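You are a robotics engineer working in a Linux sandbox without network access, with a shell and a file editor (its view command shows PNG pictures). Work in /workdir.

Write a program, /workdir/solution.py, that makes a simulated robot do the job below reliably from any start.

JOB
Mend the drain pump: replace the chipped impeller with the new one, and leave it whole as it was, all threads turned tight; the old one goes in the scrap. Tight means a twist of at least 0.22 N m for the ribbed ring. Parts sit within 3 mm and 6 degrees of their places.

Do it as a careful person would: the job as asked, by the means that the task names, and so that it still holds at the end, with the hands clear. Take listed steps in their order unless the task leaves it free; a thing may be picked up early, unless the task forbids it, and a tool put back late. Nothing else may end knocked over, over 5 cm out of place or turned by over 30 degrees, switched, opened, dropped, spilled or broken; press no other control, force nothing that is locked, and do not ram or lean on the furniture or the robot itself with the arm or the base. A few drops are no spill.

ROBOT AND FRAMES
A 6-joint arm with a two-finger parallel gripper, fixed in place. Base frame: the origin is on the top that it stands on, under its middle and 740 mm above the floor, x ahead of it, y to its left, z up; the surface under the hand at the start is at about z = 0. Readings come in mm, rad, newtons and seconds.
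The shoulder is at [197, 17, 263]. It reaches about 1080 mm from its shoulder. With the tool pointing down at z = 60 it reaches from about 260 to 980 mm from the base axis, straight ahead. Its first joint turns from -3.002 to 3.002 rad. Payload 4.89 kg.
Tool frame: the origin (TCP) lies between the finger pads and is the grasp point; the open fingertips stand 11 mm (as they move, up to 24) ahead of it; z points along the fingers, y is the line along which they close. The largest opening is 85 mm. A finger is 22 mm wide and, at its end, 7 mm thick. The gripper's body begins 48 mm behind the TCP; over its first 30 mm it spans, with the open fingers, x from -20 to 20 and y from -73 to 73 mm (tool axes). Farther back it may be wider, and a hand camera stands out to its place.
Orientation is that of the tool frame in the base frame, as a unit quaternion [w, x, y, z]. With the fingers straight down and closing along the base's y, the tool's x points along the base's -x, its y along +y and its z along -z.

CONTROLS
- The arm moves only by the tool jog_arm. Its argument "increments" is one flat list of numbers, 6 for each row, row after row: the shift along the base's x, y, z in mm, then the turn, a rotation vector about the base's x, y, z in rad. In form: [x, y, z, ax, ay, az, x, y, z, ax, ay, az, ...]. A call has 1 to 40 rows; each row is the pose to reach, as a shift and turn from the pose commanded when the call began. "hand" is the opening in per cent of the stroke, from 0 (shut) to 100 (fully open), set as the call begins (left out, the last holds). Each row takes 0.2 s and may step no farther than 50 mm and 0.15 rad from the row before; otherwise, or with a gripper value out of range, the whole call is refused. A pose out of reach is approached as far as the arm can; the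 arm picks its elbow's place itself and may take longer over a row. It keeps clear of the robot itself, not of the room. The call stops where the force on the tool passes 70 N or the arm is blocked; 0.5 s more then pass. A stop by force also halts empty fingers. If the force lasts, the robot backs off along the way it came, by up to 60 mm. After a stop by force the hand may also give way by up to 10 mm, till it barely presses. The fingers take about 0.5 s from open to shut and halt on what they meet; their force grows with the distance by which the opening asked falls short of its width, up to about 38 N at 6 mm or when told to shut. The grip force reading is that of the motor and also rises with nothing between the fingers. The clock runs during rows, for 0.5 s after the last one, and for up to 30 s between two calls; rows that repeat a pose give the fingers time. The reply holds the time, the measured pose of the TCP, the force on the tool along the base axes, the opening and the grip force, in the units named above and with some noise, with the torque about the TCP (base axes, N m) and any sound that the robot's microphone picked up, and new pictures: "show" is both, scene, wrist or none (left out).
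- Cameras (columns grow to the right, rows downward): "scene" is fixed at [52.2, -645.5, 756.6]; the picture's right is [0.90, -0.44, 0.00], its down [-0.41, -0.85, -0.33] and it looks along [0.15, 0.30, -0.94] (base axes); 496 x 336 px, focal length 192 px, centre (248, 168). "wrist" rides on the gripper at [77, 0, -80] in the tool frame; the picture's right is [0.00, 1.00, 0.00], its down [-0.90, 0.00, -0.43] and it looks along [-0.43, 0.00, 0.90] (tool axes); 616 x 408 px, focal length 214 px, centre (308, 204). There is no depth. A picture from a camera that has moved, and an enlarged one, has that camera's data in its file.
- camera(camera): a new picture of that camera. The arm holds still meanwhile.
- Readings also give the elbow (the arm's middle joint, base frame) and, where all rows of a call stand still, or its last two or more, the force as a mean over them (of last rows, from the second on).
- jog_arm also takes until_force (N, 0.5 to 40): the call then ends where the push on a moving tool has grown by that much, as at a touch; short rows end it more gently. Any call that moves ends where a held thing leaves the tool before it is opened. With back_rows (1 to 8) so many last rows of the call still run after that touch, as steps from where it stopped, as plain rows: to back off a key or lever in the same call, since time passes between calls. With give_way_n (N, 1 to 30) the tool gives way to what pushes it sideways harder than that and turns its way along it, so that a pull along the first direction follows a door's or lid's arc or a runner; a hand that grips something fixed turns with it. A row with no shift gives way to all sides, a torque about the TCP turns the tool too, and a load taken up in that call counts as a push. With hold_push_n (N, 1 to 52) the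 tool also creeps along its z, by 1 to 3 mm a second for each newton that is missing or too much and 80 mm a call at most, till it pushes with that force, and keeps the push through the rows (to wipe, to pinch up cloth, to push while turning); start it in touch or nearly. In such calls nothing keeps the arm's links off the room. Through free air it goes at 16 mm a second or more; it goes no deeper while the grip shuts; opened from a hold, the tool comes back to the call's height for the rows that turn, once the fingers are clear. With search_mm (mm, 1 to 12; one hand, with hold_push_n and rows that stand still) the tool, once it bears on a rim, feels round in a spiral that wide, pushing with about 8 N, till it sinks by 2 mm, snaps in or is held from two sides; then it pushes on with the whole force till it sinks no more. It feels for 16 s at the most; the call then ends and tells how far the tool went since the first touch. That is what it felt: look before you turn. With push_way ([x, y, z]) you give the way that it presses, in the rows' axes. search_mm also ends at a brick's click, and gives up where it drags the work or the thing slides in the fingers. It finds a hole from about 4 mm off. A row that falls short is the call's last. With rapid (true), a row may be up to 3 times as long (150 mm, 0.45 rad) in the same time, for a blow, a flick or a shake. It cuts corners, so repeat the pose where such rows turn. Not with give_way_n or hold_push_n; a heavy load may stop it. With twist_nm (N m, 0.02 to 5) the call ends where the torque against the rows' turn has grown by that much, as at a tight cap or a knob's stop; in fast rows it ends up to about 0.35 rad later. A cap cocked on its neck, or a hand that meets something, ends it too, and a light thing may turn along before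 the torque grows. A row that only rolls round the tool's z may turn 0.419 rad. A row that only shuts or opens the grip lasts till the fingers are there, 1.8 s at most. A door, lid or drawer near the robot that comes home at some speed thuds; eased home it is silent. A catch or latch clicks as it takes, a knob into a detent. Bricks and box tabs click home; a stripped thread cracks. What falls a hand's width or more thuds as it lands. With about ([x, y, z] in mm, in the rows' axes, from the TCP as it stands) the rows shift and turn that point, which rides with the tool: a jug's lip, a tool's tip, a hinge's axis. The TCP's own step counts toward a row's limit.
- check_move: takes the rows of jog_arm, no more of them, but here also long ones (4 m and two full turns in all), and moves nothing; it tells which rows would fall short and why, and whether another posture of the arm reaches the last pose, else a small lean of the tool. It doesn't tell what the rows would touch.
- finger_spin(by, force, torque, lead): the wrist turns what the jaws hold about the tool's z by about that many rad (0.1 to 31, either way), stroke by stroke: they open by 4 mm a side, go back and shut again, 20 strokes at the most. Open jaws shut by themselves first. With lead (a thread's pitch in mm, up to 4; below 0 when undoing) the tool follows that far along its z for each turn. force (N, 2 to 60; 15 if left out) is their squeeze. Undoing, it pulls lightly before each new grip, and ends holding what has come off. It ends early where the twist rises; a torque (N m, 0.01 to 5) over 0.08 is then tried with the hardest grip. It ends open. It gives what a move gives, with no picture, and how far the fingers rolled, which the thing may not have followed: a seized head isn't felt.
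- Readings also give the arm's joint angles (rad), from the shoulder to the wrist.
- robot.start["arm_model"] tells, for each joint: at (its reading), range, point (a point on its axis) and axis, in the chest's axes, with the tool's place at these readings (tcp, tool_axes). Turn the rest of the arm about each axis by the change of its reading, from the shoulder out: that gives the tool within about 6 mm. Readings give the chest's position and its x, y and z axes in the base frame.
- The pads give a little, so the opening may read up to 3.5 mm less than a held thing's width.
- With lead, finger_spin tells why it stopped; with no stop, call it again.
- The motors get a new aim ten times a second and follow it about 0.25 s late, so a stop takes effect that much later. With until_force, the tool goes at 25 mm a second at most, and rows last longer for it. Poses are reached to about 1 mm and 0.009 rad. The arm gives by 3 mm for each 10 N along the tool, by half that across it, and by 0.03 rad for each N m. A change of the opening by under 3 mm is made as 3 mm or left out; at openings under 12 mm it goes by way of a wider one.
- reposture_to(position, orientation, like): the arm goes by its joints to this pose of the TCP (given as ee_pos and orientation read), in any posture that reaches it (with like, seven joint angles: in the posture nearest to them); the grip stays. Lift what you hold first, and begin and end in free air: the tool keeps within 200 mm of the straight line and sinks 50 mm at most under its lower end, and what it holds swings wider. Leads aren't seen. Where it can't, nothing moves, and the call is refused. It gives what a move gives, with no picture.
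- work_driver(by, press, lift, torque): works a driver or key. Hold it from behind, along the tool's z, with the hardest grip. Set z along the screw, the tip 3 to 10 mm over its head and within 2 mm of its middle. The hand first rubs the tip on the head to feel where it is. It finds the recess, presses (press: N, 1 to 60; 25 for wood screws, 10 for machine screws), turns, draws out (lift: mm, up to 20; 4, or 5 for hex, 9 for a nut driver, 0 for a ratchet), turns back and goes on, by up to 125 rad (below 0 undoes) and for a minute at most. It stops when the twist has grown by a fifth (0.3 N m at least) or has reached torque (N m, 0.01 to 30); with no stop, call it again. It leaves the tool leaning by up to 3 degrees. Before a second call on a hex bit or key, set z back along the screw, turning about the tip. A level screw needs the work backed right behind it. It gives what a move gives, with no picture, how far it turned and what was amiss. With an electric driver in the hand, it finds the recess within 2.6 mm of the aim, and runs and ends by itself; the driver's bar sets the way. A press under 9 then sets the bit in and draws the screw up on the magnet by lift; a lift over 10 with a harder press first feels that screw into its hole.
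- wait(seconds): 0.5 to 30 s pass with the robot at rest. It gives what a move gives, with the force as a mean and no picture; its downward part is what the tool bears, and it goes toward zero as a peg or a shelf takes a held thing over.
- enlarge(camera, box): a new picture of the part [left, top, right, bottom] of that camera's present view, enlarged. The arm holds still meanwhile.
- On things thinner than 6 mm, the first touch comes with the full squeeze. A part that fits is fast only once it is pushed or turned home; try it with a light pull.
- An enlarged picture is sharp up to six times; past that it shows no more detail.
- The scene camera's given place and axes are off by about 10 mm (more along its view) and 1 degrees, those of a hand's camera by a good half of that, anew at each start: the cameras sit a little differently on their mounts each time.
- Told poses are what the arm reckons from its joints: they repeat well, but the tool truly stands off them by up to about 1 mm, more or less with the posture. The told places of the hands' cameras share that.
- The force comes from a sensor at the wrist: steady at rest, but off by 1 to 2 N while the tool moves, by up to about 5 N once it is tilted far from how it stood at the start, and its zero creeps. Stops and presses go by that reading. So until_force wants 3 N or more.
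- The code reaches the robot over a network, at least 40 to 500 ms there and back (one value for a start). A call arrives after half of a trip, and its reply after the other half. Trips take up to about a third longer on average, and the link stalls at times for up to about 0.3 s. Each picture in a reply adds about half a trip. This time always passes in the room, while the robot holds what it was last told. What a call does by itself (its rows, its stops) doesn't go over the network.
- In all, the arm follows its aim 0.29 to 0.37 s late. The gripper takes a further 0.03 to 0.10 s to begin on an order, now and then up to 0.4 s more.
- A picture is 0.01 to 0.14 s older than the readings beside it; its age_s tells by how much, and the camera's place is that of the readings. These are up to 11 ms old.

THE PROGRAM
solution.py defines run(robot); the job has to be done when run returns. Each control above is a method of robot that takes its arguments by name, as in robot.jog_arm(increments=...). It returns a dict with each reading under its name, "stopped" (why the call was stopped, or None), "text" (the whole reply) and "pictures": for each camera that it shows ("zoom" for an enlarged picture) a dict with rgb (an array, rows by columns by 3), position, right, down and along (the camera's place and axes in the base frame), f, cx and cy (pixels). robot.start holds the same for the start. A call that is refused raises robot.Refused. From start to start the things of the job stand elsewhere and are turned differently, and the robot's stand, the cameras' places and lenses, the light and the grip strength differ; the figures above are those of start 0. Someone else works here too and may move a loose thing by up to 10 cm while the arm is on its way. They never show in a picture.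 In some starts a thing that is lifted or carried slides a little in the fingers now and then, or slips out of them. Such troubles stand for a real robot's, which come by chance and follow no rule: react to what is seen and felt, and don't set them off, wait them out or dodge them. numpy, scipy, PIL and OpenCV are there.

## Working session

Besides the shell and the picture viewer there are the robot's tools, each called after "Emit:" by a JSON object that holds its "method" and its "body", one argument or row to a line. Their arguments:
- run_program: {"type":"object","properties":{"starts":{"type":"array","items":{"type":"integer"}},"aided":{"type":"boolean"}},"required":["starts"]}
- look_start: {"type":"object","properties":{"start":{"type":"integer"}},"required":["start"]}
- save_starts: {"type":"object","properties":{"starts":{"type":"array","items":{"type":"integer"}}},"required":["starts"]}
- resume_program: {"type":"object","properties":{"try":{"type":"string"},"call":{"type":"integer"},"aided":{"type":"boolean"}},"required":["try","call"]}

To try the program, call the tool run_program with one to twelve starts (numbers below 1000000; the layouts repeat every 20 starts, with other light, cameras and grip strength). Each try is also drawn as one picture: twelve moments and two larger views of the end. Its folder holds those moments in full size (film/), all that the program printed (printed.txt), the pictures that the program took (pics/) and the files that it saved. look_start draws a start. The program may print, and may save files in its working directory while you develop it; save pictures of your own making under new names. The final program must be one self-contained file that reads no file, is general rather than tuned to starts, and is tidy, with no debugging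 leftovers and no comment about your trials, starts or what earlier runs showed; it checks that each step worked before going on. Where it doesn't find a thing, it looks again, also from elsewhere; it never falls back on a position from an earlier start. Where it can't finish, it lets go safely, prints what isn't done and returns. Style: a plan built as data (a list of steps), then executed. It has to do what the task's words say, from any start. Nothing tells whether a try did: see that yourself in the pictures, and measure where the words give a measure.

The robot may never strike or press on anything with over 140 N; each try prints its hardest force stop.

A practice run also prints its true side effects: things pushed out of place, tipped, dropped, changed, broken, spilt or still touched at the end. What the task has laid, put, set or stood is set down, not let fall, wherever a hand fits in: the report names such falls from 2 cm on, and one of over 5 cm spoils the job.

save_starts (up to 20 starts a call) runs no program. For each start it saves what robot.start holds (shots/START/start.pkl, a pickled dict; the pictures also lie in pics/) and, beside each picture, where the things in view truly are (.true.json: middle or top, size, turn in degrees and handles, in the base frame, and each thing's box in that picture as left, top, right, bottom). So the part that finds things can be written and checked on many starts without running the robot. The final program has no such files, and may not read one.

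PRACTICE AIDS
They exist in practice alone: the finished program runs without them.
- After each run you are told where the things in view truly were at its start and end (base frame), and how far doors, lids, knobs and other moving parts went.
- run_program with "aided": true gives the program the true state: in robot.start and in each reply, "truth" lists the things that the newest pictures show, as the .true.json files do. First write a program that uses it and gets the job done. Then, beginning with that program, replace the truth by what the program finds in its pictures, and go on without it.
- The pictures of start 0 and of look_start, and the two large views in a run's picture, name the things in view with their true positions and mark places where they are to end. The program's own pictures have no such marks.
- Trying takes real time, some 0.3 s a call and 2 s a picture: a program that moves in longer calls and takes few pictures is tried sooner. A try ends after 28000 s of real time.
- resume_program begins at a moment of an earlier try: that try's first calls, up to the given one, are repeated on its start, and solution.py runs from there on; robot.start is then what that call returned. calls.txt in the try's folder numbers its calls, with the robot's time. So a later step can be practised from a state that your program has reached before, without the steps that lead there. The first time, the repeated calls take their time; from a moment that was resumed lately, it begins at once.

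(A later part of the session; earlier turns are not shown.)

```bash
cd /workdir; ls; wc -l src/*; cat mk.sh; cat src/c_hand.py
```

```text
anom.py
bak
cal1.py
dev.txt
dims.py
dims2.py
dims3.py
lib0.py
mk.sh
mont.py
ol.py
olshow.py
ov.py
pics
rec.sh
runs
shots
showlog.py
solution.py
spc.png
spc.py
src
start0
sub.py
t1.py
t2.py
t3.py
t4.py
t5.py
  284 src/a_view.py
  102 src/aided.py
  199 src/b_parts.py
  180 src/c_hand.py
  543 src/d_job.py
   18 src/x_reach.py
   30 src/y_drop.py
   14 src/y_lay.py
   61 src/z_dev.py
 1431 total
#!/bin/sh
cd /workdir; cat src/a_view.py src/b_parts.py src/c_hand.py src/d_job.py "$@" > solution.py; python3 -c "import ast;ast.parse(open('solution.py').read())"; wc -l solution.py


# ---------------------------------------------------------------- the hand

STRAIGHT_DOWN = np.diag([-1.0, 1.0, -1.0])
PALM = 48.0
FULL_GAP = 85.0
EMPTY = 5.0  # shut fingers hold nothing below this gap
WRIST_RANGE = 2.8
LEANS = np.radians([-30, 0, 25, 50])  # that keep the hand and its camera off the bench


def pointing_down(yaw, lean=0.0):
    """The tool's axes; a positive lean raises the side that has the camera."""
    return turn(Z, yaw) @ STRAIGHT_DOWN @ turn(Y, lean)


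def fingertips(gap):
    """How far the fingers' ends stand ahead of the TCP."""
    return 24 - 13 * (gap / FULL_GAP) ** 2


def hand_balls(place, axes, gap):
    """Middles and radii of balls that cover the fingers, the gripper, its camera and the wrist."""
    finger = np.array([[0, gap / 2 + 5, 10, 12], [0, gap / 2 + 16, -20, 16], [0, 53, -58, 20]])
    body = [[0, 0, -90, 45], [0, 0, -170, 55], [77, 0, -95, 30], [0, 0, -290, 120]]
    balls = np.vstack([finger, finger * [1, -1, 1, 1], body])
    return place + balls[:, :3] @ axes.T, balls[:, 3]


class Hand:
    """The arm, its gripper and its camera. Keeps track of the pose last commanded."""

    def __init__(self, robot):
        self.robot = robot
        self.reading = robot.start
        self.aim, self.aim_axes = self.place, self.axes
        self.lens = robot.start["pictures"]["wrist"]
        told = View(self.lens)
        self.mount = self.axes.T @ (told.origin - self.place), self.axes.T @ told.axes
        self.mount_error = np.zeros(6)
        self.tint = tint_of(self.lens)
        self.is_shut = False

    @property
    def place(self):
        return np.array(self.reading["ee_pos"], float)

    @property
    def axes(self):
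        w, x, y, z = self.reading["orientation"]
        return Rotation.from_quat([x, y, z, w]).as_matrix()

    @property
    def gap(self):
        return self.reading["finger_gap"]

    @property
    def push(self):
        return self.reading["force"][2]

    @property
    def twist(self):
        return self.reading["torque"][2]

    @property
    def yaw(self):
        """The turn about the vertical, counted so that it never jumps within the wrist's range."""
        joints = self.reading["joint angles"]
        by_joints = joints[0] - joints[-1]
        roll = self.aim_axes @ STRAIGHT_DOWN
        return by_joints + wrap(math.atan2(roll[1, 0] - roll[0, 1], roll[0, 0] + roll[1, 1]) - by_joints)

    def wrist_yaw(self, place, yaw):
        """The same direction as the wrist reaches it at this place, or None if it doesn't."""
        swing = wrap(math.atan2(place[1], place[0]) - math.atan2(self.aim[1], self.aim[0]))
        middle = self.reading["joint angles"][0] + swing
        roll = wrap(yaw - middle)
        return middle + roll if abs(roll) < WRIST_RANGE else None

    def increments(self, poses):
        return np.ravel([np.r_[place - self.aim, rotvec(axes @ self.aim_axes.T)] for place, axes in poses]).tolist()

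    def reaches(self, places, yaw, lean=0.0):
        poses = [((self.aim + places[0]) / 2, pointing_down((self.yaw + yaw) / 2))]
        poses += [(place, pointing_down(yaw, lean)) for place in places]
        r = self.robot.check_move(increments=self.increments(poses))
        if "would fall short" in r and len(places) == 2: _log('   CHECK', np.round(self.aim).tolist(), round(self.yaw,2), np.round(places[-1]).tolist(), round(yaw,2), round(lean,2), r['text'][:200])
        return "would fall short" not in r

    def rebase(self):
        self.aim, self.aim_axes = self.place, self.axes

    def run_rows(self, poses, **options):
        """Pass through these (place, axes); True if a touch or the arm's reach ended that early."""
        for first in range(0, len(poses), 40):
            batch = poses[first:first + 40]
            self.reading = self.robot.jog_arm(increments=self.increments(batch), **options)
            self.aim, self.aim_axes = batch[-1]
            stopped = self.reading["stopped"]
            if stopped or "out of reach" in self.reading["text"]:
                self.rebase()
                if stopped and ("until_force" not in options or "left the tool" in stopped):
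                    raise Setback(stopped)
                return True
        return False

    def move(self, place=None, axes=None, step=35.0, rest=0, **options):
        """Go along a straight line, then stand still for so many rows."""
        place = self.aim if place is None else np.asarray(place, float)
        axes = self.aim_axes if axes is None else axes
        shift, swing = place - self.aim, rotvec(axes @ self.aim_axes.T)
        count = max(1, math.ceil(np.linalg.norm(shift) / step), math.ceil(np.linalg.norm(swing) / 0.14))
        poses = [(self.aim + shift * i / count, turn(swing, i / count) @ self.aim_axes)
                 for i in range(1, count + 1)]
        return self.run_rows(poses + poses[-1:] * rest, **options)

    def go(self, place, yaw=None, lean=0.0):
        """Move through free air, pointing down; True if the arm fell short."""
        yaw = self.yaw if yaw is None else yaw
        if abs(yaw - self.yaw) > 2.8:
            self.move((self.aim + place) / 2, pointing_down((self.yaw + yaw) / 2))
        return self.move(place, pointing_down(yaw, lean))

    def rise(self, z, step=35.0):
        if self.aim[2] < z - 1:
            self.move(at(self.aim, z), step=step)

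    def centre_on(self, place):
        """Trim the last tenths of a millimetre, which the joints' friction leaves."""
        for _ in range(3):
            miss = at(place[:2] - self.place[:2], 0)
            if np.linalg.norm(miss) < 0.35:
                break
            self.move(self.aim + 0.6 * miss)

    def lower(self, z, force=5.0, step=3.0):
        """Sink to the height z; True if something was touched before."""
        return self.move(at(self.aim, z), step=step, until_force=force)

    def stir(self, middle, radius):
        """Slide once round a small circle, with a light push on what is underneath."""
        middle = at(middle, self.place[2] - 2.5)
        self.run_rows([(middle + radius * way, self.aim_axes) for way in [*circle(12), X, 0 * X]])

    def roll(self, angle, rest=0):
        self.move(axes=turn(Z, angle) @ self.aim_axes, rest=rest)

    def open(self, gap):
        self.is_shut = False
        self.move(rest=2, hand=100 * min(gap / FULL_GAP, 1))

    def shut(self):
        self.is_shut = True
        self.move(rest=3, hand=0)

    def spin(self, by, torque):
        """Turn the ring along its thread, clockwise from above; returns why that ended early."""
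        self.reading = self.robot.finger_spin(by=by, force=30, torque=torque, lead=math.copysign(PITCH, by))
        self.rebase()
        why = self.reading["stopped"] or ""
        self.is_shut = "come off" in why
        return why

    def look(self):
        picture = self.robot.camera(camera="wrist")["pictures"]["wrist"]
        self.tint = tint_of(picture)
        return View(picture, self.mount_error, self.tint)

    def look_at(self, point, radius):
        """An enlarged view of everything within the radius round the point."""
        right, down, along = (self.axes @ self.mount[1]).T
        whole = View({**self.lens, "position": self.place + self.axes @ self.mount[0],
                      "right": right, "down": down, "along": along}, self.mount_error)
        size = np.array(self.lens["rgb"].shape[1::-1])
        half = np.minimum(radius * whole.f / max(whole.depth(point), 1) * size / size[1], size / 2)
        middle = np.clip(whole.project(point), half, size - half)
        box = np.rint(np.r_[middle - half, middle + half]).astype(int).tolist()
        picture = self.robot.enlarge(camera="wrist", box=box)["pictures"]["zoom"]
        return View(picture, self.mount_error, self.tint)
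```

```bash
cd /workdir; cat src/d_job.py
```

```text
# ---------------------------------------------------------------- the job

class Job:
    """What is known of the bench, and the skills of which the plan's steps are made."""

    def __init__(self, robot):
        self.hand = Hand(robot)
        self.first_views = [View(picture) for picture in robot.start["pictures"].values()]
        self.heading = self.hand.yaw  # the hand's usual yaw
        self.pump = self.tray = self.space = None
        self.ring_level = None  # the TCP's height for turning the ring
        self.poses = {}  # where each part that isn't held was last seen
        self.homes = {}  # how each part has to sit in the pump
        self.obstacles = []  # (place, radius, top) of what was felt but not seen
        self.blocked_yaws = []  # with which the hand met something on its way to a fallen part
        self.held = None
        self.left_at = {}  # where each part was let go or lost

    # Looking

    def go_over(self, place, z=HIGH):
        """Bring the camera over the place, with the TCP at this height at least."""
        self.cross(at(place[:3] - pointing_down(self.heading) @ self.hand.mount[0], z), self.heading)

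    def look_over(self, place, z=HIGH):
        self.go_over(place, z)
        return self.hand.look()

    def lookouts(self, place):
        """Places to look from, ever farther from the given one."""
        ways = np.vstack([np.zeros(3), 170 * circle(8)[1::2], -300 * circle(4)])
        return at(place, 0) + ways @ turn(Z, self.heading).T

    def on_pump(self, pose):
        return flat_distance(pose, self.pump) < 8

    def measure(self, part, guess, spread=10):
        """The pose of a part that stands near the guess, or None."""
        view = self.hand.look_at(guess[:3] + part.height / 2 * Z, 0.4 * part.height + part.radius + spread)
        turns = part.symmetry / 2
        if not self.on_pump(guess):
            return match(view, part, part.edges, guess, (spread, spread, 0, turns))
        middle = np.r_[self.pump[:2], part.seat + 15, guess[3]]
        if part is RING:
            return match(view, part, RING_ROUND_HOUSING, middle, (0, 0, 18, 0))
        return match(view, part, part.edges, middle, (2, 2, 18, turns))

    def examine(self, part, near):
        """(middle, axis) of a part that lies any way up near this place, or None."""
        views = []
        for aside in [(0, 0, 0), (-50, 220, 0), (-190, 0, 0), (-50, -220, 0)]:
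            self.go_over(near + turn(Z, self.heading) @ aside)
            views.append(self.hand.look_at(at(near, 50), 110))
        reach = 150 if flat_distance(near, self.pump) < PLATE_RADIUS else 50
        spot = spot_near(views, part, near, reach)
        overlap, middle, axes = fit_outline(views, part, spot)
        return (middle, axes[:, 2]) if overlap > 0.6 and np.linalg.norm(middle - spot) < 2 * part.radius else None

    def candidates(self, part, view):
        """Places where the view shows the part's colour and size, and nothing else is known to stand."""
        others = [self.pump] + [pose for other, pose in self.poses.items() if other.colour == part.colour]
        for place in sightings(view, part.colour, part.height / 2, 0.7 * min(2 * part.radius, part.height),
                               5 * part.radius):
            if flat_distance(place, self.tray) < TRAY_WIDTH / 2:
                yield at(place, TRAY_FLOOR)
            elif all(flat_distance(place, other) > 35 for other in others) and flat_distance(place, (0, 0)) < REACH:
                yield place

    def search(self, part, near):
        """Look for a part from high up, first near the given place; if it has fallen, stand it up."""
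        may_have_fallen = part in self.left_at
        if may_have_fallen and flat_distance(near, self.pump) < PLATE_RADIUS:
            pose = self.hover(part, np.r_[self.pump[:2], part.seat + 30, self.heading])
            if pose is not None:
                return pose
        examined = []
        for lookout in self.lookouts(near):
            places = self.candidates(part, self.look_over(lookout))
            places = sorted(places, key=lambda place: flat_distance(place, near))[:4]
            for place in places:
                pose = self.measure(part, np.r_[place, 0], spread=14)
                if pose is not None and (not may_have_fallen or self.hover(part, pose) is not None):
                    return pose
            for place in places + [self.pump] if may_have_fallen else []:
                if all(flat_distance(place, before) > 30 for before in examined):
                    examined.append(place)
                    lie = self.examine(part, place)
                    if lie is not None:
                        return self.stand_up(part, *lie)
        raise Trouble(f"the {part.name} is not to be seen")

    def hover(self, part, guess):
        """Go over the guessed pose with the fingers open; returns the part's pose, or None."""
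        self.travel(guess[:3] + (part.grip + HOVER) * Z, self.grasp_yaw(part, guess), part.opening)
        return self.measure(part, guess)

    def locate(self, part):
        """End up hovering over the standing part, wherever it has got to, and return its pose."""
        for _ in range(ATTEMPTS):
            if part not in self.poses:
                self.poses[part] = self.search(part, self.left_at[part])
            pose = self.hover(part, self.poses[part])
            if pose is not None:
                self.poses[part] = pose
                return pose
            self.left_at[part] = self.poses.pop(part)
        raise Trouble(f"the {part.name} does not come to stand")

    def pose_in_hand(self, part, yaw):
        """The held part's pose; it may have slid in the fingers."""
        guess = np.r_[self.hand.place - part.grip * Z, yaw]
        view = self.hand.look_at(guess[:3] + part.height / 2 * Z, 0.4 * part.height + part.radius + 4)
        pose = match(view, part, part.edges, guess, (3, 1, 12, min(part.symmetry / 2, 0.5)))
        if pose is None:
            raise Setback(f"the {part.name} sits askew in the fingers")
        return pose

    def find_tray(self, near, z=HIGH):
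        """Look for the tray, first over the given place and from this height."""
        for lookout, height in [(near, z)] + [(lookout, HIGH) for lookout in self.lookouts(near)[1:]]:
            found = sightings(self.look_over(lookout, height), "orange", TRAY_RIM, 0.6 * TRAY_WIDTH, 2.5 * TRAY_WIDTH)
            if found:
                return min(found, key=lambda place: flat_distance(place, near))
        raise Trouble("the scrap tray is not to be seen")

    def is_scrapped(self):
        self.tray = self.find_tray(self.tray)
        return lies_in_tray(self.hand.look_at(self.tray, TRAY_WIDTH), self.tray)

    # Keeping clear of things

    def room(self, points, but=None):
        things = self.obstacles + [(self.pump, radius, top) for radius, top in MOTOR]
        things += [(pose, part.radius, pose[2] + part.height) for part, pose in self.poses.items() if part is not but]
        return self.space.room(points, things)

    def hand_room(self, place, yaw, gap, but=None, lean=0.0):
        middles, radii = hand_balls(place, pointing_down(yaw, lean), gap)
        return (self.room(middles, but) - radii).min()

    def roomiest(self, part, gap, options):
        """Of these (place, yaw, lean, cost), one that is reached and leaves the hand room with least turning."""
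        ranked = []
        for place, yaw, lean, cost in options:
            yaw = self.hand.wrist_yaw(place, yaw)
            if yaw is not None:
                room = min(self.hand_room(place, yaw, gap, part, lean), 20)
                ranked.append((cost + 2 * abs(yaw - self.heading) - room, place, yaw, lean))
        for _, place, yaw, lean in sorted(ranked, key=lambda option: option[0]):
            if self.hand.reaches([place + HOVER * Z, place], yaw, lean):
                return place, yaw, lean
        raise Trouble(f"the {part.name} is out of the arm's reach")

    def grasp_yaw(self, part, pose):
        """An impeller is taken with a vane towards the camera, so that its turn shows in the hand."""
        count = 4 if part in (OLD, NEW) else 12
        first = pose[3] if part.symmetry else self.heading
        yaws = first + np.arange(count) * 2 * math.pi / count
        if self.on_pump(pose):
            return min(self.heading + wrap(yaws - self.heading), key=lambda yaw: abs(yaw - self.heading))
        if part is HOUSING:
            later = turn_between(part, pose, self.homes[part])
            yaws = [yaw for yaw in yaws if self.hand.wrist_yaw(self.pump, yaw + later) is not None]
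        return self.roomiest(part, part.opening, [(pose[:3] + part.grip * Z, yaw, 0.0, 0) for yaw in yaws])[1]

    def cross(self, place, yaw):
        """Go to the place or over it, no higher than the things in the way demand."""
        hand, part = self.hand, self.held
        way = np.linspace(np.r_[hand.aim[:2], hand.yaw], np.r_[place[:2], yaw], 30)
        load = np.zeros((1, 3)) if part is None else part.radius * circle(8) - part.grip * Z
        z = max(CRUISE if part is None else CARRY, place[2])
        for pose in way if z < HIGH else []:
            while z < HIGH and min(self.hand_room(at(pose, z), pose[2], hand.gap),
                                   self.room(at(pose, z) + load).min()) < 9:
                z += 10
        hand.rise(z)
        hand.go(at(place, z), yaw)

    def travel(self, place, yaw, gap=None, lean=0.0):
        """Go to a place in free air, over whatever is in the way, and set the fingers' gap."""
        hand = self.hand
        if flat_distance(hand.aim, place) > 12 or abs(yaw - hand.yaw) > 0.6:
            self.cross(place, yaw)
        if gap is not None and abs(hand.gap - gap) > 3:
            hand.open(gap)
        if hand.go(place, yaw, lean):
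            raise Trouble(f"the arm does not reach {np.round(place).tolist()}")

    def free_spot(self, part):
        """A place on the bench with room all round, which the arm still reaches if the part is shifted."""
        spots = Grid(self.pump, 300, 30).points.reshape(-1, 3)
        room = np.min([self.room(spots + z * Z) for z in (5, 50, 100)], 0)
        merit = np.minimum(room, 120) - 0.2 * np.linalg.norm(spots - self.pump, axis=1)
        best = [spots[i] for i in np.argsort(-merit) if room[i] > part.radius + 35]
        for margin in (100, 50, 0):
            for spot in best[:60]:
                if self.hand.reaches([at(spot, CRUISE), *(spot + part.grip * Z + margin * circle(8))], self.heading):
                    return spot
        raise Trouble("there is no free place on the bench")

    # Taking and putting

    def holds(self, part):
        return abs(self.hand.gap - part.width) < 3

    def grasp(self, part):
        """Go down round the part that was just located, make sure that it is still there, and shut."""
        hand, pose = self.hand, self.poses[part]
        z = pose[2] + part.grip
        if part is RING and self.on_pump(pose):
            z = max(z, self.ring_level)
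        self.travel(at(pose, hand.aim[2]), self.grasp_yaw(part, pose))
        if hand.lower(z, step=4):
            raise Setback(f"the fingers met something beside the {part.name}")
        hand.centre_on(pose)
        if not self.on_pump(pose):
            seen = self.measure(part, pose, spread=4)
            if seen is None or flat_distance(seen, pose) > 2:
                raise Setback(f"the {part.name} has been moved")
        hand.shut()
        if not self.holds(part):
            raise Setback(f"the fingers missed the {part.name}")
        self.held = part
        del self.poses[part]

    def release(self, pose):
        """Take the load off the held part, open, and note that it stands at this pose."""
        hand, part = self.hand, self.held
        hand.move(hand.place, hand.axes, step=4)
        hand.open(max(part.opening, hand.gap + 20))
        self.held, self.poses[part] = None, pose
        hand.rise(hand.aim[2] + HOVER)

    def pump_top(self):
        return max([MOTOR[1][1]] + [pose[2] + part.height for part, pose in self.poses.items() if self.on_pump(pose)])

    def comes_free(self):
        """Try the held part with a light pull."""
        hand = self.hand
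        before = hand.aim
        if not hand.move(before + 10 * Z, step=2, until_force=8):
            return True
        hand.move(before, step=4)
        return False

    def unscrew(self):
        for _ in range(6):
            self.hand.spin(by=-4.2, torque=1.0)
            if self.hand.is_shut:
                return
            self.hand.go(at(self.pump, self.ring_level), self.heading)
        raise Setback("the ring does not come off its thread")

    def take(self, part):
        """Grasp the part that was just located and lift it clear; returns the turn from the hand to it."""
        hand, pose = self.hand, self.poses[part]
        self.grasp(part)
        if self.on_pump(pose):
            if part is RING and (pose[2] < RING.seat + 3 or not self.comes_free()):
                self.unscrew()
            hand.rise(hand.aim[2] + 30, step=2)
            hand.rise(self.pump_top() + part.grip + 10, step=8)
        else:
            hand.rise(hand.aim[2] + 30, step=10)
        if not self.holds(part):
            raise Setback(f"the {part.name} slipped out")
        return pose[3] - hand.yaw

    def set_down(self, place, turned, lean=0.0):
        """Lower the held part until the surface at this place bears it, and let go."""
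        hand, part = self.hand, self.held
        options = [(place + part.grip * Z, self.heading + i * math.pi / 6, lean, 0) for i in range(12)]
        grip, yaw, _ = self.roomiest(part, part.opening, options)
        self.travel(grip + HOVER * Z, yaw, lean=lean)
        if not hand.lower(place[2] + 8, force=4, step=2.5) or hand.place[2] > grip[2] + part.height / 2 + 6:
            self.obstacles.append((place, 40.0, hand.place[2] - part.grip))
            raise Setback(f"the {part.name} did not come to stand where it should")
        self.release(np.r_[(hand.place + 13 * hand.axes[:, 2])[:2], place[2], hand.yaw + turned])

    def stand_up(self, part, middle, axis):
        """Take a fallen part, swing it towards upright as far as there is room, and set it down; returns its pose."""
        hand = self.hand
        gap = min(math.hypot(2 * part.radius, part.height) + 15, FULL_GAP)
        tilt = math.acos(np.clip(axis[2], -1, 1))

        def swing(yaw, lean):
            """How far the hand can bring the part up, if it holds it across its axis."""
            x, y, z = axis @ pointing_down(yaw)
            return np.clip(lean + math.atan2(x, -z), LEANS[0], LEANS[-1]) - lean if abs(y) < 0.12 else 0.0

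        options = []
        for yaw in math.atan2(axis[1], axis[0]) + np.arange(12) * math.pi / 6:
            for lean in LEANS if swing(yaw, 0.0) else [0.0]:
                ahead = pointing_down(yaw, lean)[:, 2]
                tips = middle + bool(swing(yaw, 0.0)) * (part.waist - part.height / 2) * axis + part.radius / 3 * ahead
                tips[2] = max(tips[2], 1.5 + 11 * abs(math.sin(lean)))
                cost = 15 * (tilt - abs(swing(yaw, lean))) + 3 * abs(lean)
                cost += 30 * sum(abs(wrap(yaw - blocked)) < 0.3 for blocked in self.blocked_yaws)
                options.append((tips - fingertips(2 * part.radius) * ahead, yaw, lean, cost))
        grip, yaw, lean = self.roomiest(part, gap, options)
        self.travel(grip + HOVER * Z, yaw, gap, lean)
        if hand.lower(grip[2], force=4):
            if hand.place[2] > grip[2] + part.radius / 2:
                self.blocked_yaws.append(yaw)
                raise Setback(f"the hand met something beside the fallen {part.name}")
            hand.rise(hand.place[2] + 3)
        hand.shut()
        if hand.gap < EMPTY:
            raise Setback(f"the fingers missed the fallen {part.name}")
        self.held = part
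        hand.rise(CARRY, step=10)
        self.set_down(self.free_spot(part), 0.0, lean + swing(yaw, lean))
        return self.poses[part]

    def let_go(self):
        """Put down whatever is held, or note where it was lost, and rise."""
        hand, part = self.hand, self.held
        if part is not None and hand.is_shut and hand.gap > EMPTY:
            hand.rise(self.pump_top() + part.grip + 10, step=8)
            self.set_down(self.free_spot(part), 0.0)
        elif part is not None:
            self.held, self.left_at[part] = None, hand.place
        if hand.is_shut:
            hand.open(hand.gap + 20)
        hand.rise(CRUISE)

    def give_up(self):
        """Leave nothing in the hand, and the hand clear."""
        try:
            self.let_go()
        except (Setback, Trouble):
            with suppress(Setback):
                self.hand.lower(25)
            self.hand.open(FULL_GAP if self.held is None else self.held.opening)
        with suppress(Setback):
            self.hand.rise(HIGH)

    def feel_down(self, middle, z, force):
        """Sink to the height z, circling gently where the held part catches; returns what is missing."""
        hand = self.hand
        for radius in (0, 0.9, 1.5, 2.1, 2.7):
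            if radius:
                hand.stir(middle, radius)
            hand.lower(z - 1.5, force, step=2)
            if hand.place[2] < z + 2:
                break
        return hand.place[2] - z

    def press_home(self, z):
        hand = self.hand
        for _ in range(20):
            hand.move(hand.aim - 3 * Z, step=1.5)
            if hand.place[2] < z - 1 or hand.push > 45:
                return

    def insert(self, turned):
        """Set the held part on the pump."""
        hand, part = self.hand, self.held
        home = self.homes[part]
        axis = self.poses[HOUSING] if part is RING else self.pump
        yaw = self.heading
        if part.symmetry:
            yaw += wrap(home[3] - turned - self.heading, part.symmetry)
        self.travel(at(axis, self.pump_top() + part.grip + 15), hand.wrist_yaw(axis, yaw) or yaw)
        pose = self.pose_in_hand(part, hand.yaw + turned)
        correction = turn_between(part, pose, home)
        offset = turn(Z, correction) @ (pose[:3] - hand.place)
        middle = at(axis, self.pump_top() + 5) - offset
        hand.go(middle, hand.yaw + correction)
        hand.centre_on(middle)
        z = part.rest - offset[2]
        if part is RING:
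            z = max(z, self.ring_level - 1)
        if self.feel_down(middle, z, force=10 if part is NEW else 5) > 4.5:
            raise Setback(f"the {part.name} does not go on")
        if part is NEW:
            self.press_home(part.seat - offset[2])
        self.release(home)

    def is_home(self, part, pose, above=2.0):
        return flat_distance(pose, self.pump) < 2.2 and pose[2] < part.seat + above

    def straighten(self, part):
        """Turn a part that was just located in the pump until it stands as it has to."""
        for _ in range(ATTEMPTS):
            miss = turn_between(part, self.poses[part], self.homes[part])
            if abs(miss) < math.radians(2):
                return
            self.grasp(part)
            self.hand.roll(miss, rest=2)
            self.release(self.homes[part])
            self.locate(part)
        raise Trouble(f"the {part.name} cannot be turned straight")

    def bears_twist(self):
        """Grip the ring and turn it on until the wrist measures the full twist."""
        hand = self.hand
        hand.go(at(self.pump, self.ring_level))
        idle = hand.twist
        hand.shut()
        for _ in range(40):
            if not self.holds(RING) or hand.twist - idle >= TWIST:
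                break
            hand.roll(-0.008, rest=1)
        tight = self.holds(RING) and hand.twist - idle >= TWIST
        hand.move(hand.place, hand.axes)
        hand.open(RING.opening)
        return tight

    # The steps

    def find_pump(self):
        """Find the pump by the screws of its plate, which also tell how the camera truly sits."""
        hand = self.hand
        seen = sorted((sighting for view in self.first_views for sighting in pump_sightings(view)),
                      key=lambda sighting: -sighting[0])
        for lookout in [place for _, place in seen[:3]] + list(self.lookouts(hand.place)):
            seen = pump_sightings(self.look_over(lookout))
            if not seen:
                continue
            place = max(seen, key=lambda sighting: sighting[0])[1]
            self.look_over(place)
            plate = plate_pose(np.array(screw_heads(hand.look_at(place, 120), place)))
            if plate is None:
                continue
            views = []
            for x, y, z, yaw in [(0, 0, HIGH, 0), (0, 0, 220, -math.pi), (-77, 0, 200, -math.pi),
                                 (77, 0, 200, 0), (30, 70, 200, 0), (30, -70, 200, 0), (0, 0, 185, 0)]:
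                hand.go(plate[0] + turn(Z, plate[1]) @ [x, y, z], plate[1] + yaw)
                views.append(hand.look_at(at(plate[0], SCREWS[0, 2]), 70))
            fit = calibrate(views, *plate)
            if fit is not None:
                hand.mount_error, self.pump, self.heading = fit
                return
        raise Trouble("the pump is not to be seen")

    def survey(self):
        """Find the loose things and the free room, and note how the housing and the ring sit."""
        views = [self.look_over(lookout) for lookout in self.lookouts(self.pump)[1:6]]
        self.tray = self.find_tray(self.pump)
        self.poses[NEW] = self.search(NEW, self.pump)
        views += [self.look_over(self.poses[NEW]), self.look_over(self.tray)]
        self.space = Space(views, self.pump, [(self.pump, PLATE_RADIUS), (self.poses[NEW], 2 * NEW.radius)])
        for part in (HOUSING, RING):
            self.poses[part] = np.r_[self.pump[:2], part.seat, self.heading]
            self.homes[part] = self.locate(part)
            if not self.is_home(part, self.homes[part]):
                raise Trouble(f"the {part.name} is not in its seat")
        nozzle_level = HOUSING.seat + HOUSING.height - PALM
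        self.hand.go(at(self.pump, nozzle_level + 12))
        if not self.hand.lower(nozzle_level - 8, force=4, step=1.5):
            raise Trouble("the pump's top is not to be felt")
        self.ring_level = self.hand.place[2] + 3.5
        self.hand.rise(RING.seat + RING.grip + HOVER)

    def put_aside(self, part):
        if self.on_pump(self.locate(part)):
            spot = self.free_spot(part)
            self.set_down(spot, self.take(part))
            self.locate(part)

    def scrap(self, part):
        if NEW not in self.homes:
            self.poses[part] = np.r_[self.pump[:2], part.seat, self.heading]
            self.homes[NEW] = self.locate(part)
        elif self.is_scrapped() or flat_distance(self.locate(part), self.tray) < TRAY_WIDTH / 2:
            return
        turned = self.take(part)
        self.tray = self.find_tray(self.tray, CARRY)
        self.set_down(at(self.tray, TRAY_FLOOR), turned)
        if not self.is_scrapped():
            raise Setback(f"the {part.name} does not show in the tray")

    def fit(self, part):
        above = RING.rest - RING.seat + 5.5 if part is RING else 2.0
        if not self.is_home(part, self.locate(part), above):
            self.insert(self.take(part))
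            if not self.is_home(part, self.locate(part), above):
                raise Setback(f"the {part.name} is not home")
        self.straighten(part)

    def tighten(self):
        hand = self.hand
        self.locate(HOUSING)
        self.straighten(HOUSING)
        hand.open(RING.opening)
        for _ in range(12):
            hand.go(at(self.pump, self.ring_level))
            if hand.spin(by=3.1, torque=TWIST):
                break
        tight = self.bears_twist()
        hand.rise(CRUISE)
        housing = self.locate(HOUSING)
        if not (tight and self.is_home(RING, self.locate(RING)) and self.is_home(HOUSING, housing)
                and abs(turn_between(HOUSING, housing, self.homes[HOUSING])) < math.radians(4)):
            hand.go(at(self.pump, self.ring_level))
            hand.spin(by=-2.0, torque=1.0)
            raise Setback("the ring is not tight on a straight housing")

    def withdraw(self):
        self.hand.open(FULL_GAP)
        self.hand.rise(HIGH)


PLAN = [
    ("find the pump", Job.find_pump, ()),
    ("look over the bench", Job.survey, ()),
    ("unscrew the ring and put it aside", Job.put_aside, (RING,)),
    ("lift the housing off and put it aside", Job.put_aside, (HOUSING,)),
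    ("pull the chipped impeller off and put it in the scrap", Job.scrap, (OLD,)),
    ("push the new impeller on", Job.fit, (NEW,)),
    ("put the housing back", Job.fit, (HOUSING,)),
    ("put the ring back", Job.fit, (RING,)),
    ("turn the ring tight", Job.tighten, ()),
    ("take the hand away", Job.withdraw, ()),
]


def carry_out(job, skill, parts):
    """Every step begins by looking and ends by checking, so after a setback it can be begun anew."""
    for attempt in range(ATTEMPTS):
        try:
            if attempt:
                job.let_go()
            return skill(job, *parts)
        except Setback as setback:
            print(f"Setback: {setback}")
    raise Trouble(f"{ATTEMPTS} attempts failed")


def run(robot):
    job = Job(robot)
    for done, (words, skill, parts) in enumerate(PLAN):
        try:
            carry_out(job, skill, parts)
        except (Trouble, robot.Refused) as trouble:
            print(f"Could not {words}: {trouble}")
            print("Not done: " + "; ".join(step[0] for step in PLAN[done:]))
            job.give_up()
            return
    print("The pump is mended.")
```

```bash
cd /workdir; cat src/a_view.py
```

```text
"""Mend the drain pump: swap the chipped impeller for the new one.

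Lengths are in mm, angles in rad, forces in N; places are in the base frame.
"""
import math
from contextlib import suppress
from dataclasses import dataclass
from functools import cached_property

import cv2
import numpy as np
from scipy import ndimage
from scipy.optimize import least_squares, minimize
from scipy.spatial.transform import Rotation

X, Y, Z = np.eye(3)

# The pump, measured from its axis and from the bench.
SCREWS = np.array([[x, y, 9.2] for x in (-35, 35) for y in (-55, 55)])
PLATE_RADIUS = 85.0
MOTOR = [(48.0, 66.0), (27.0, 108.0)]  # radius and top of the body, and of the neck with an impeller
PITCH = 3.0
TWIST = 0.33  # N m on the ring: half as much again as the job asks for

HOVER = 60.0  # over the grip: the hand looks at a part from there
CARRY = 140.0  # a held part clears the loose ones at this height of the TCP
CRUISE = 195.0  # the hand clears the pump at this height
HIGH = 350.0  # the hand clears everything on the bench at this height
REACH = 1000.0  # from the base
ATTEMPTS = 6


class Setback(Exception):
    """Something went amiss, and the step has to be begun anew."""


class Trouble(Exception):
    """A step cannot be finished."""


def turn(axis, angle):
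    return Rotation.from_rotvec(np.asarray(axis, float) * angle).as_matrix()


def rotvec(matrix):
    return Rotation.from_matrix(matrix).as_rotvec()


def wrap(angle, period=2 * math.pi):
    return (angle + period / 2) % period - period / 2


def at(xy, z):
    return np.array([xy[0], xy[1], z], float)


def flat_distance(a, b):
    return math.hypot(a[0] - b[0], a[1] - b[1])


def circle(count):
    """So many level unit vectors, evenly spread."""
    angles = np.linspace(0, 2 * math.pi, count, endpoint=False)
    return np.stack([np.cos(angles), np.sin(angles), 0 * angles], 1)


# ---------------------------------------------------------------- pictures

def hsv(rgb):
    return np.moveaxis(cv2.cvtColor(rgb, cv2.COLOR_RGB2HSV), -1, 0)


def tint_of(picture):
    """Gains for red, green and blue that give the green bench its standard colour."""
    rgb = picture["rgb"].astype(np.float32) / 255
    hue, sat, val = hsv(rgb)
    bench = (hue > 70) & (hue < 175) & (sat > 0.12) & (val > 0.15)
    if bench.mean() < 0.02:
        return np.ones(3)
    return np.array([0.39, 0.5, 0.39]) / np.median(rgb[bench], 0)


class View:
    """A picture with the place and axes (right, down, along) of its camera."""

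    def __init__(self, picture, mount_error=np.zeros(6), tint=None):
        self.picture = picture
        self.tint = tint
        told = np.stack([picture["right"], picture["down"], picture["along"]], 1)
        self.origin = np.asarray(picture["position"], float) + told @ mount_error[:3]
        self.axes = told @ Rotation.from_rotvec(mount_error[3:]).as_matrix()
        self.f = picture["f"]
        self.centre = np.array([picture["cx"], picture["cy"]])
        self.strengths = {}

    @cached_property
    def rgb(self):
        tint = tint_of(self.picture) if self.tint is None else self.tint
        return (self.picture["rgb"] * tint / 255).astype(np.float32)

    @cached_property
    def masks(self):
        """Masks of the colours that tell the things apart."""
        hue, sat, val = hsv(cv2.GaussianBlur(self.rgb, (0, 0), 0.7))
        bench = (hue > 85) & (hue < 170) & (sat > 0.13) & (val > 0.08)
        return {
            "bench": bench,
            "blue": (hue > 195) & (hue < 245) & (sat > 0.27) & (val > 0.12),
            "red": ((hue < 14) | (hue > 340)) & (sat > 0.42) & (val > 0.15),
            "orange": (hue >= 14) & (hue < 44) & (sat > 0.42) & (val > 0.15),
            "pale": ~bench & (sat < np.where((hue > 180) & (hue < 270), 0.15, 0.33)) & (val > 0.4),
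        }

    def edge_strength(self, blur):
        """Products (uu, uv, vv) of the brightness slopes, blurred by so many pixels."""
        if blur not in self.strengths:
            v, u = np.gradient(cv2.GaussianBlur(np.log(self.rgb + 0.04), (0, 0), blur), axis=(0, 1))
            self.strengths[blur] = np.stack([u * u, u * v, v * v], -1).mean(2) * np.float32(blur ** 2)
        return self.strengths[blur]

    def depth(self, points):
        return (points - self.origin) @ self.axes[:, 2]

    def project(self, points):
        local = (points - self.origin) @ self.axes
        return self.centre + self.f * local[..., :2] / np.maximum(local[..., 2:], 1e-3)

    def on_level(self, pixel, z):
        """The point of the level z that shows at this pixel."""
        ray = self.axes @ np.append((pixel - self.centre) / self.f, 1.0)
        return self.origin + ray * (z - self.origin[2]) / min(ray[2], -1e-6)

    def sample(self, image, points):
        """The image's values where a grid of points shows; 0 outside the picture."""
        uv = np.clip(self.project(points) - 0.5, -9, 9999).astype(np.float32)
        return cv2.remap(image, uv[..., 0], uv[..., 1], cv2.INTER_LINEAR)


class Grid:
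    """A square of cells on one level, rows along x and columns along y."""

    def __init__(self, middle, half, cell):
        self.cell = cell
        steps = np.arange(-half, half + cell / 2, cell)
        x, y = np.meshgrid(middle[0] + steps, middle[1] + steps, indexing="ij")
        self.points = np.stack([x, y, np.full_like(x, middle[2])], -1)

    def place(self, index):
        return self.points[0, 0] + at(index, 0) * self.cell


def blobs(mask, smallest):
    """The connected patches of a mask that have at least so many cells."""
    labels, count = ndimage.label(mask)
    sizes = np.bincount(labels.ravel())
    return [labels == i for i in range(1, count + 1) if sizes[i] >= smallest]


def grown(mask, cells):
    disc = cv2.getStructuringElement(cv2.MORPH_ELLIPSE, (2 * cells + 1, 2 * cells + 1))
    return cv2.dilate(mask.astype(np.uint8), disc) > 0


def closed(mask, cells):
    return ~grown(~grown(mask, cells), cells)


def sightings(view, colour, z, narrowest, widest):
    """The places of the patches of a colour and size that lie on the bench or in the tray."""
    ground = view.masks["bench"] | view.masks["orange"]
    found = []
    for blob in blobs(closed(view.masks[colour], 2), 12):
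        outline = cv2.convexHull(np.argwhere(blob)[:, ::-1].astype(np.float32))[:, 0] + 0.5
        middle, sides, _ = cv2.minAreaRect(np.float32([view.on_level(pixel, z)[:2] for pixel in outline]))
        border = grown(blob, 6) & ~grown(blob, 2)
        if narrowest < min(sides) and max(sides) < widest and ground[border].mean() > 0.4:
            found.append(at(middle, 0))
    return found


def pump_sightings(view):
    """(likeness, place) of each blue plate that lies on the bench."""
    masks = view.masks
    found = []
    for blob in blobs(closed(masks["blue"], 3), 25):
        rows, columns = np.nonzero(blob)
        place = view.on_level(np.array([columns.mean(), rows.mean()]) + 0.5, 10.0)
        if flat_distance(place, (0, 0)) > 1100:
            continue
        scale = view.f / view.depth(place)
        if not 30 < max(np.ptp(rows), np.ptp(columns)) / scale < 230:
            continue
        near = grown(blob, 2 + int(30 * scale))
        border = grown(blob, 2 + int(12 * scale)) & ~grown(blob, 2)
        on_bench = masks["bench"][border].mean()
        if on_bench > 0.25:
            found.append((on_bench + 0.5 * (masks["red"] & near).any(), at(place, 0)))
    return found


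def screw_heads(view, pump):
    """The places of the round heads that interrupt the blue plate."""
    grid = Grid(at(pump, SCREWS[0, 2]), 110, 0.25)
    top = cv2.GaussianBlur(view.sample(view.rgb, grid.points), (0, 0), 1.0)
    blueness = (top[..., 2] - top[..., 0]) / (top[..., 2] + top[..., 0] + 0.04)
    if not (blueness > 0.15).any():
        return []
    plate = blueness > 0.55 * np.median(blueness[blueness > 0.15])
    heads = []
    for blob in blobs(ndimage.binary_fill_holes(plate) & ~plate, 25 / grid.cell ** 2):
        cells = np.argwhere(blob)
        spread = np.sqrt(np.linalg.eigvalsh(np.cov(cells.T))) * grid.cell
        if spread[1] < 2.7 and spread[1] < 1.25 * spread[0]:
            heads.append(grid.place(cells.mean(0)))
    return heads


def plate_pose(heads):
    """(middle, heading) of four heads that form the plate's rectangle, or None."""
    if len(heads) != 4:
        return None
    middle = np.mean(heads, 0)
    long_side = np.linalg.svd((heads - middle)[:, :2])[2][0]
    heading = wrap(math.atan2(-long_side[0], long_side[1]), math.pi)
    corners = np.abs((heads - middle) @ turn(Z, heading))[:, :2]
    if np.abs(corners - np.abs(SCREWS[:, :2])).max() > 5:
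        return None
    return at(middle, 0), heading


def calibrate(views, pump, heading):
    """Fit the camera's mount error and the pump's place to views of the screws."""
    sightings = []
    for view in views:
        for head in screw_heads(view, pump):
            gaps = np.linalg.norm(pump + SCREWS @ turn(Z, heading).T - head, axis=1)
            if gaps.min() < 30:
                sightings.append((view.picture, gaps.argmin(), view.project(head)))

    def misses(guess):
        screws = at(guess[6:8], 0) + SCREWS @ turn(Z, guess[8]).T
        out = []
        for picture, screw, pixel in sightings:
            view = View(picture, guess[:6])
            out.extend((view.project(screws[screw]) - pixel) * view.depth(screws[screw]) / view.f)
        return out

    if len(sightings) < 2.5 * len(views):
        return None
    fit = least_squares(misses, np.r_[np.zeros(6), pump[:2], heading], loss="soft_l1", f_scale=0.2,
                        x_scale=[1, 1, 1, 0.004, 0.004, 0.004, 1, 1, 0.01])
    if np.median(np.abs(fit.fun)) > 0.35:
        return None
    return fit.x[:6], at(fit.x[6:8], 0), fit.x[8]


class Space:
    """The room over the bench: a cell is free if some view shows the bare bench through it."""

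    CELL = 10.0

    def __init__(self, views, middle, left_out):
        self.corner = at(middle, 0) + self.CELL * np.array([-45, -45, 0.5])
        points = self.corner + self.CELL * np.moveaxis(np.indices((91, 91, 30)), 0, -1)
        free = np.zeros(points.shape[:-1], bool)
        for view in views:
            bench = cv2.medianBlur(view.masks["bench"].astype(np.uint8), 5)
            free |= view.sample(bench, points.reshape(-1, 30, 3)).reshape(free.shape) > 0
        for place, radius in left_out:
            free |= np.linalg.norm(points[..., :2] - place[:2], axis=-1) < radius
        free |= np.logical_or.accumulate(ndimage.minimum_filter(free, (3, 3, 1)), 2)  # nothing floats
        outside, inside = (ndimage.distance_transform_edt(cells) for cells in (free, ~free))
        self.distances = (outside - np.maximum(inside - 1, 0) - 0.5) * self.CELL

    def room(self, points, cylinders):
        """The distance of each point from the cells that are taken and from (place, radius, top)."""
        room = ndimage.map_coordinates(self.distances, ((points - self.corner) / self.CELL).T,
                                       order=1, mode="nearest")
        above = points[:, 2] - self.CELL * self.distances.shape[2]
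        room = np.where(above > 0, np.maximum(room, above), room)
        for place, radius, top in cylinders:
            beside = np.linalg.norm(points[:, :2] - place[:2], axis=1) - radius
            room = np.minimum(room, np.hypot(np.maximum(beside, 0), np.maximum(points[:, 2] - top, 0)))
        return room
```

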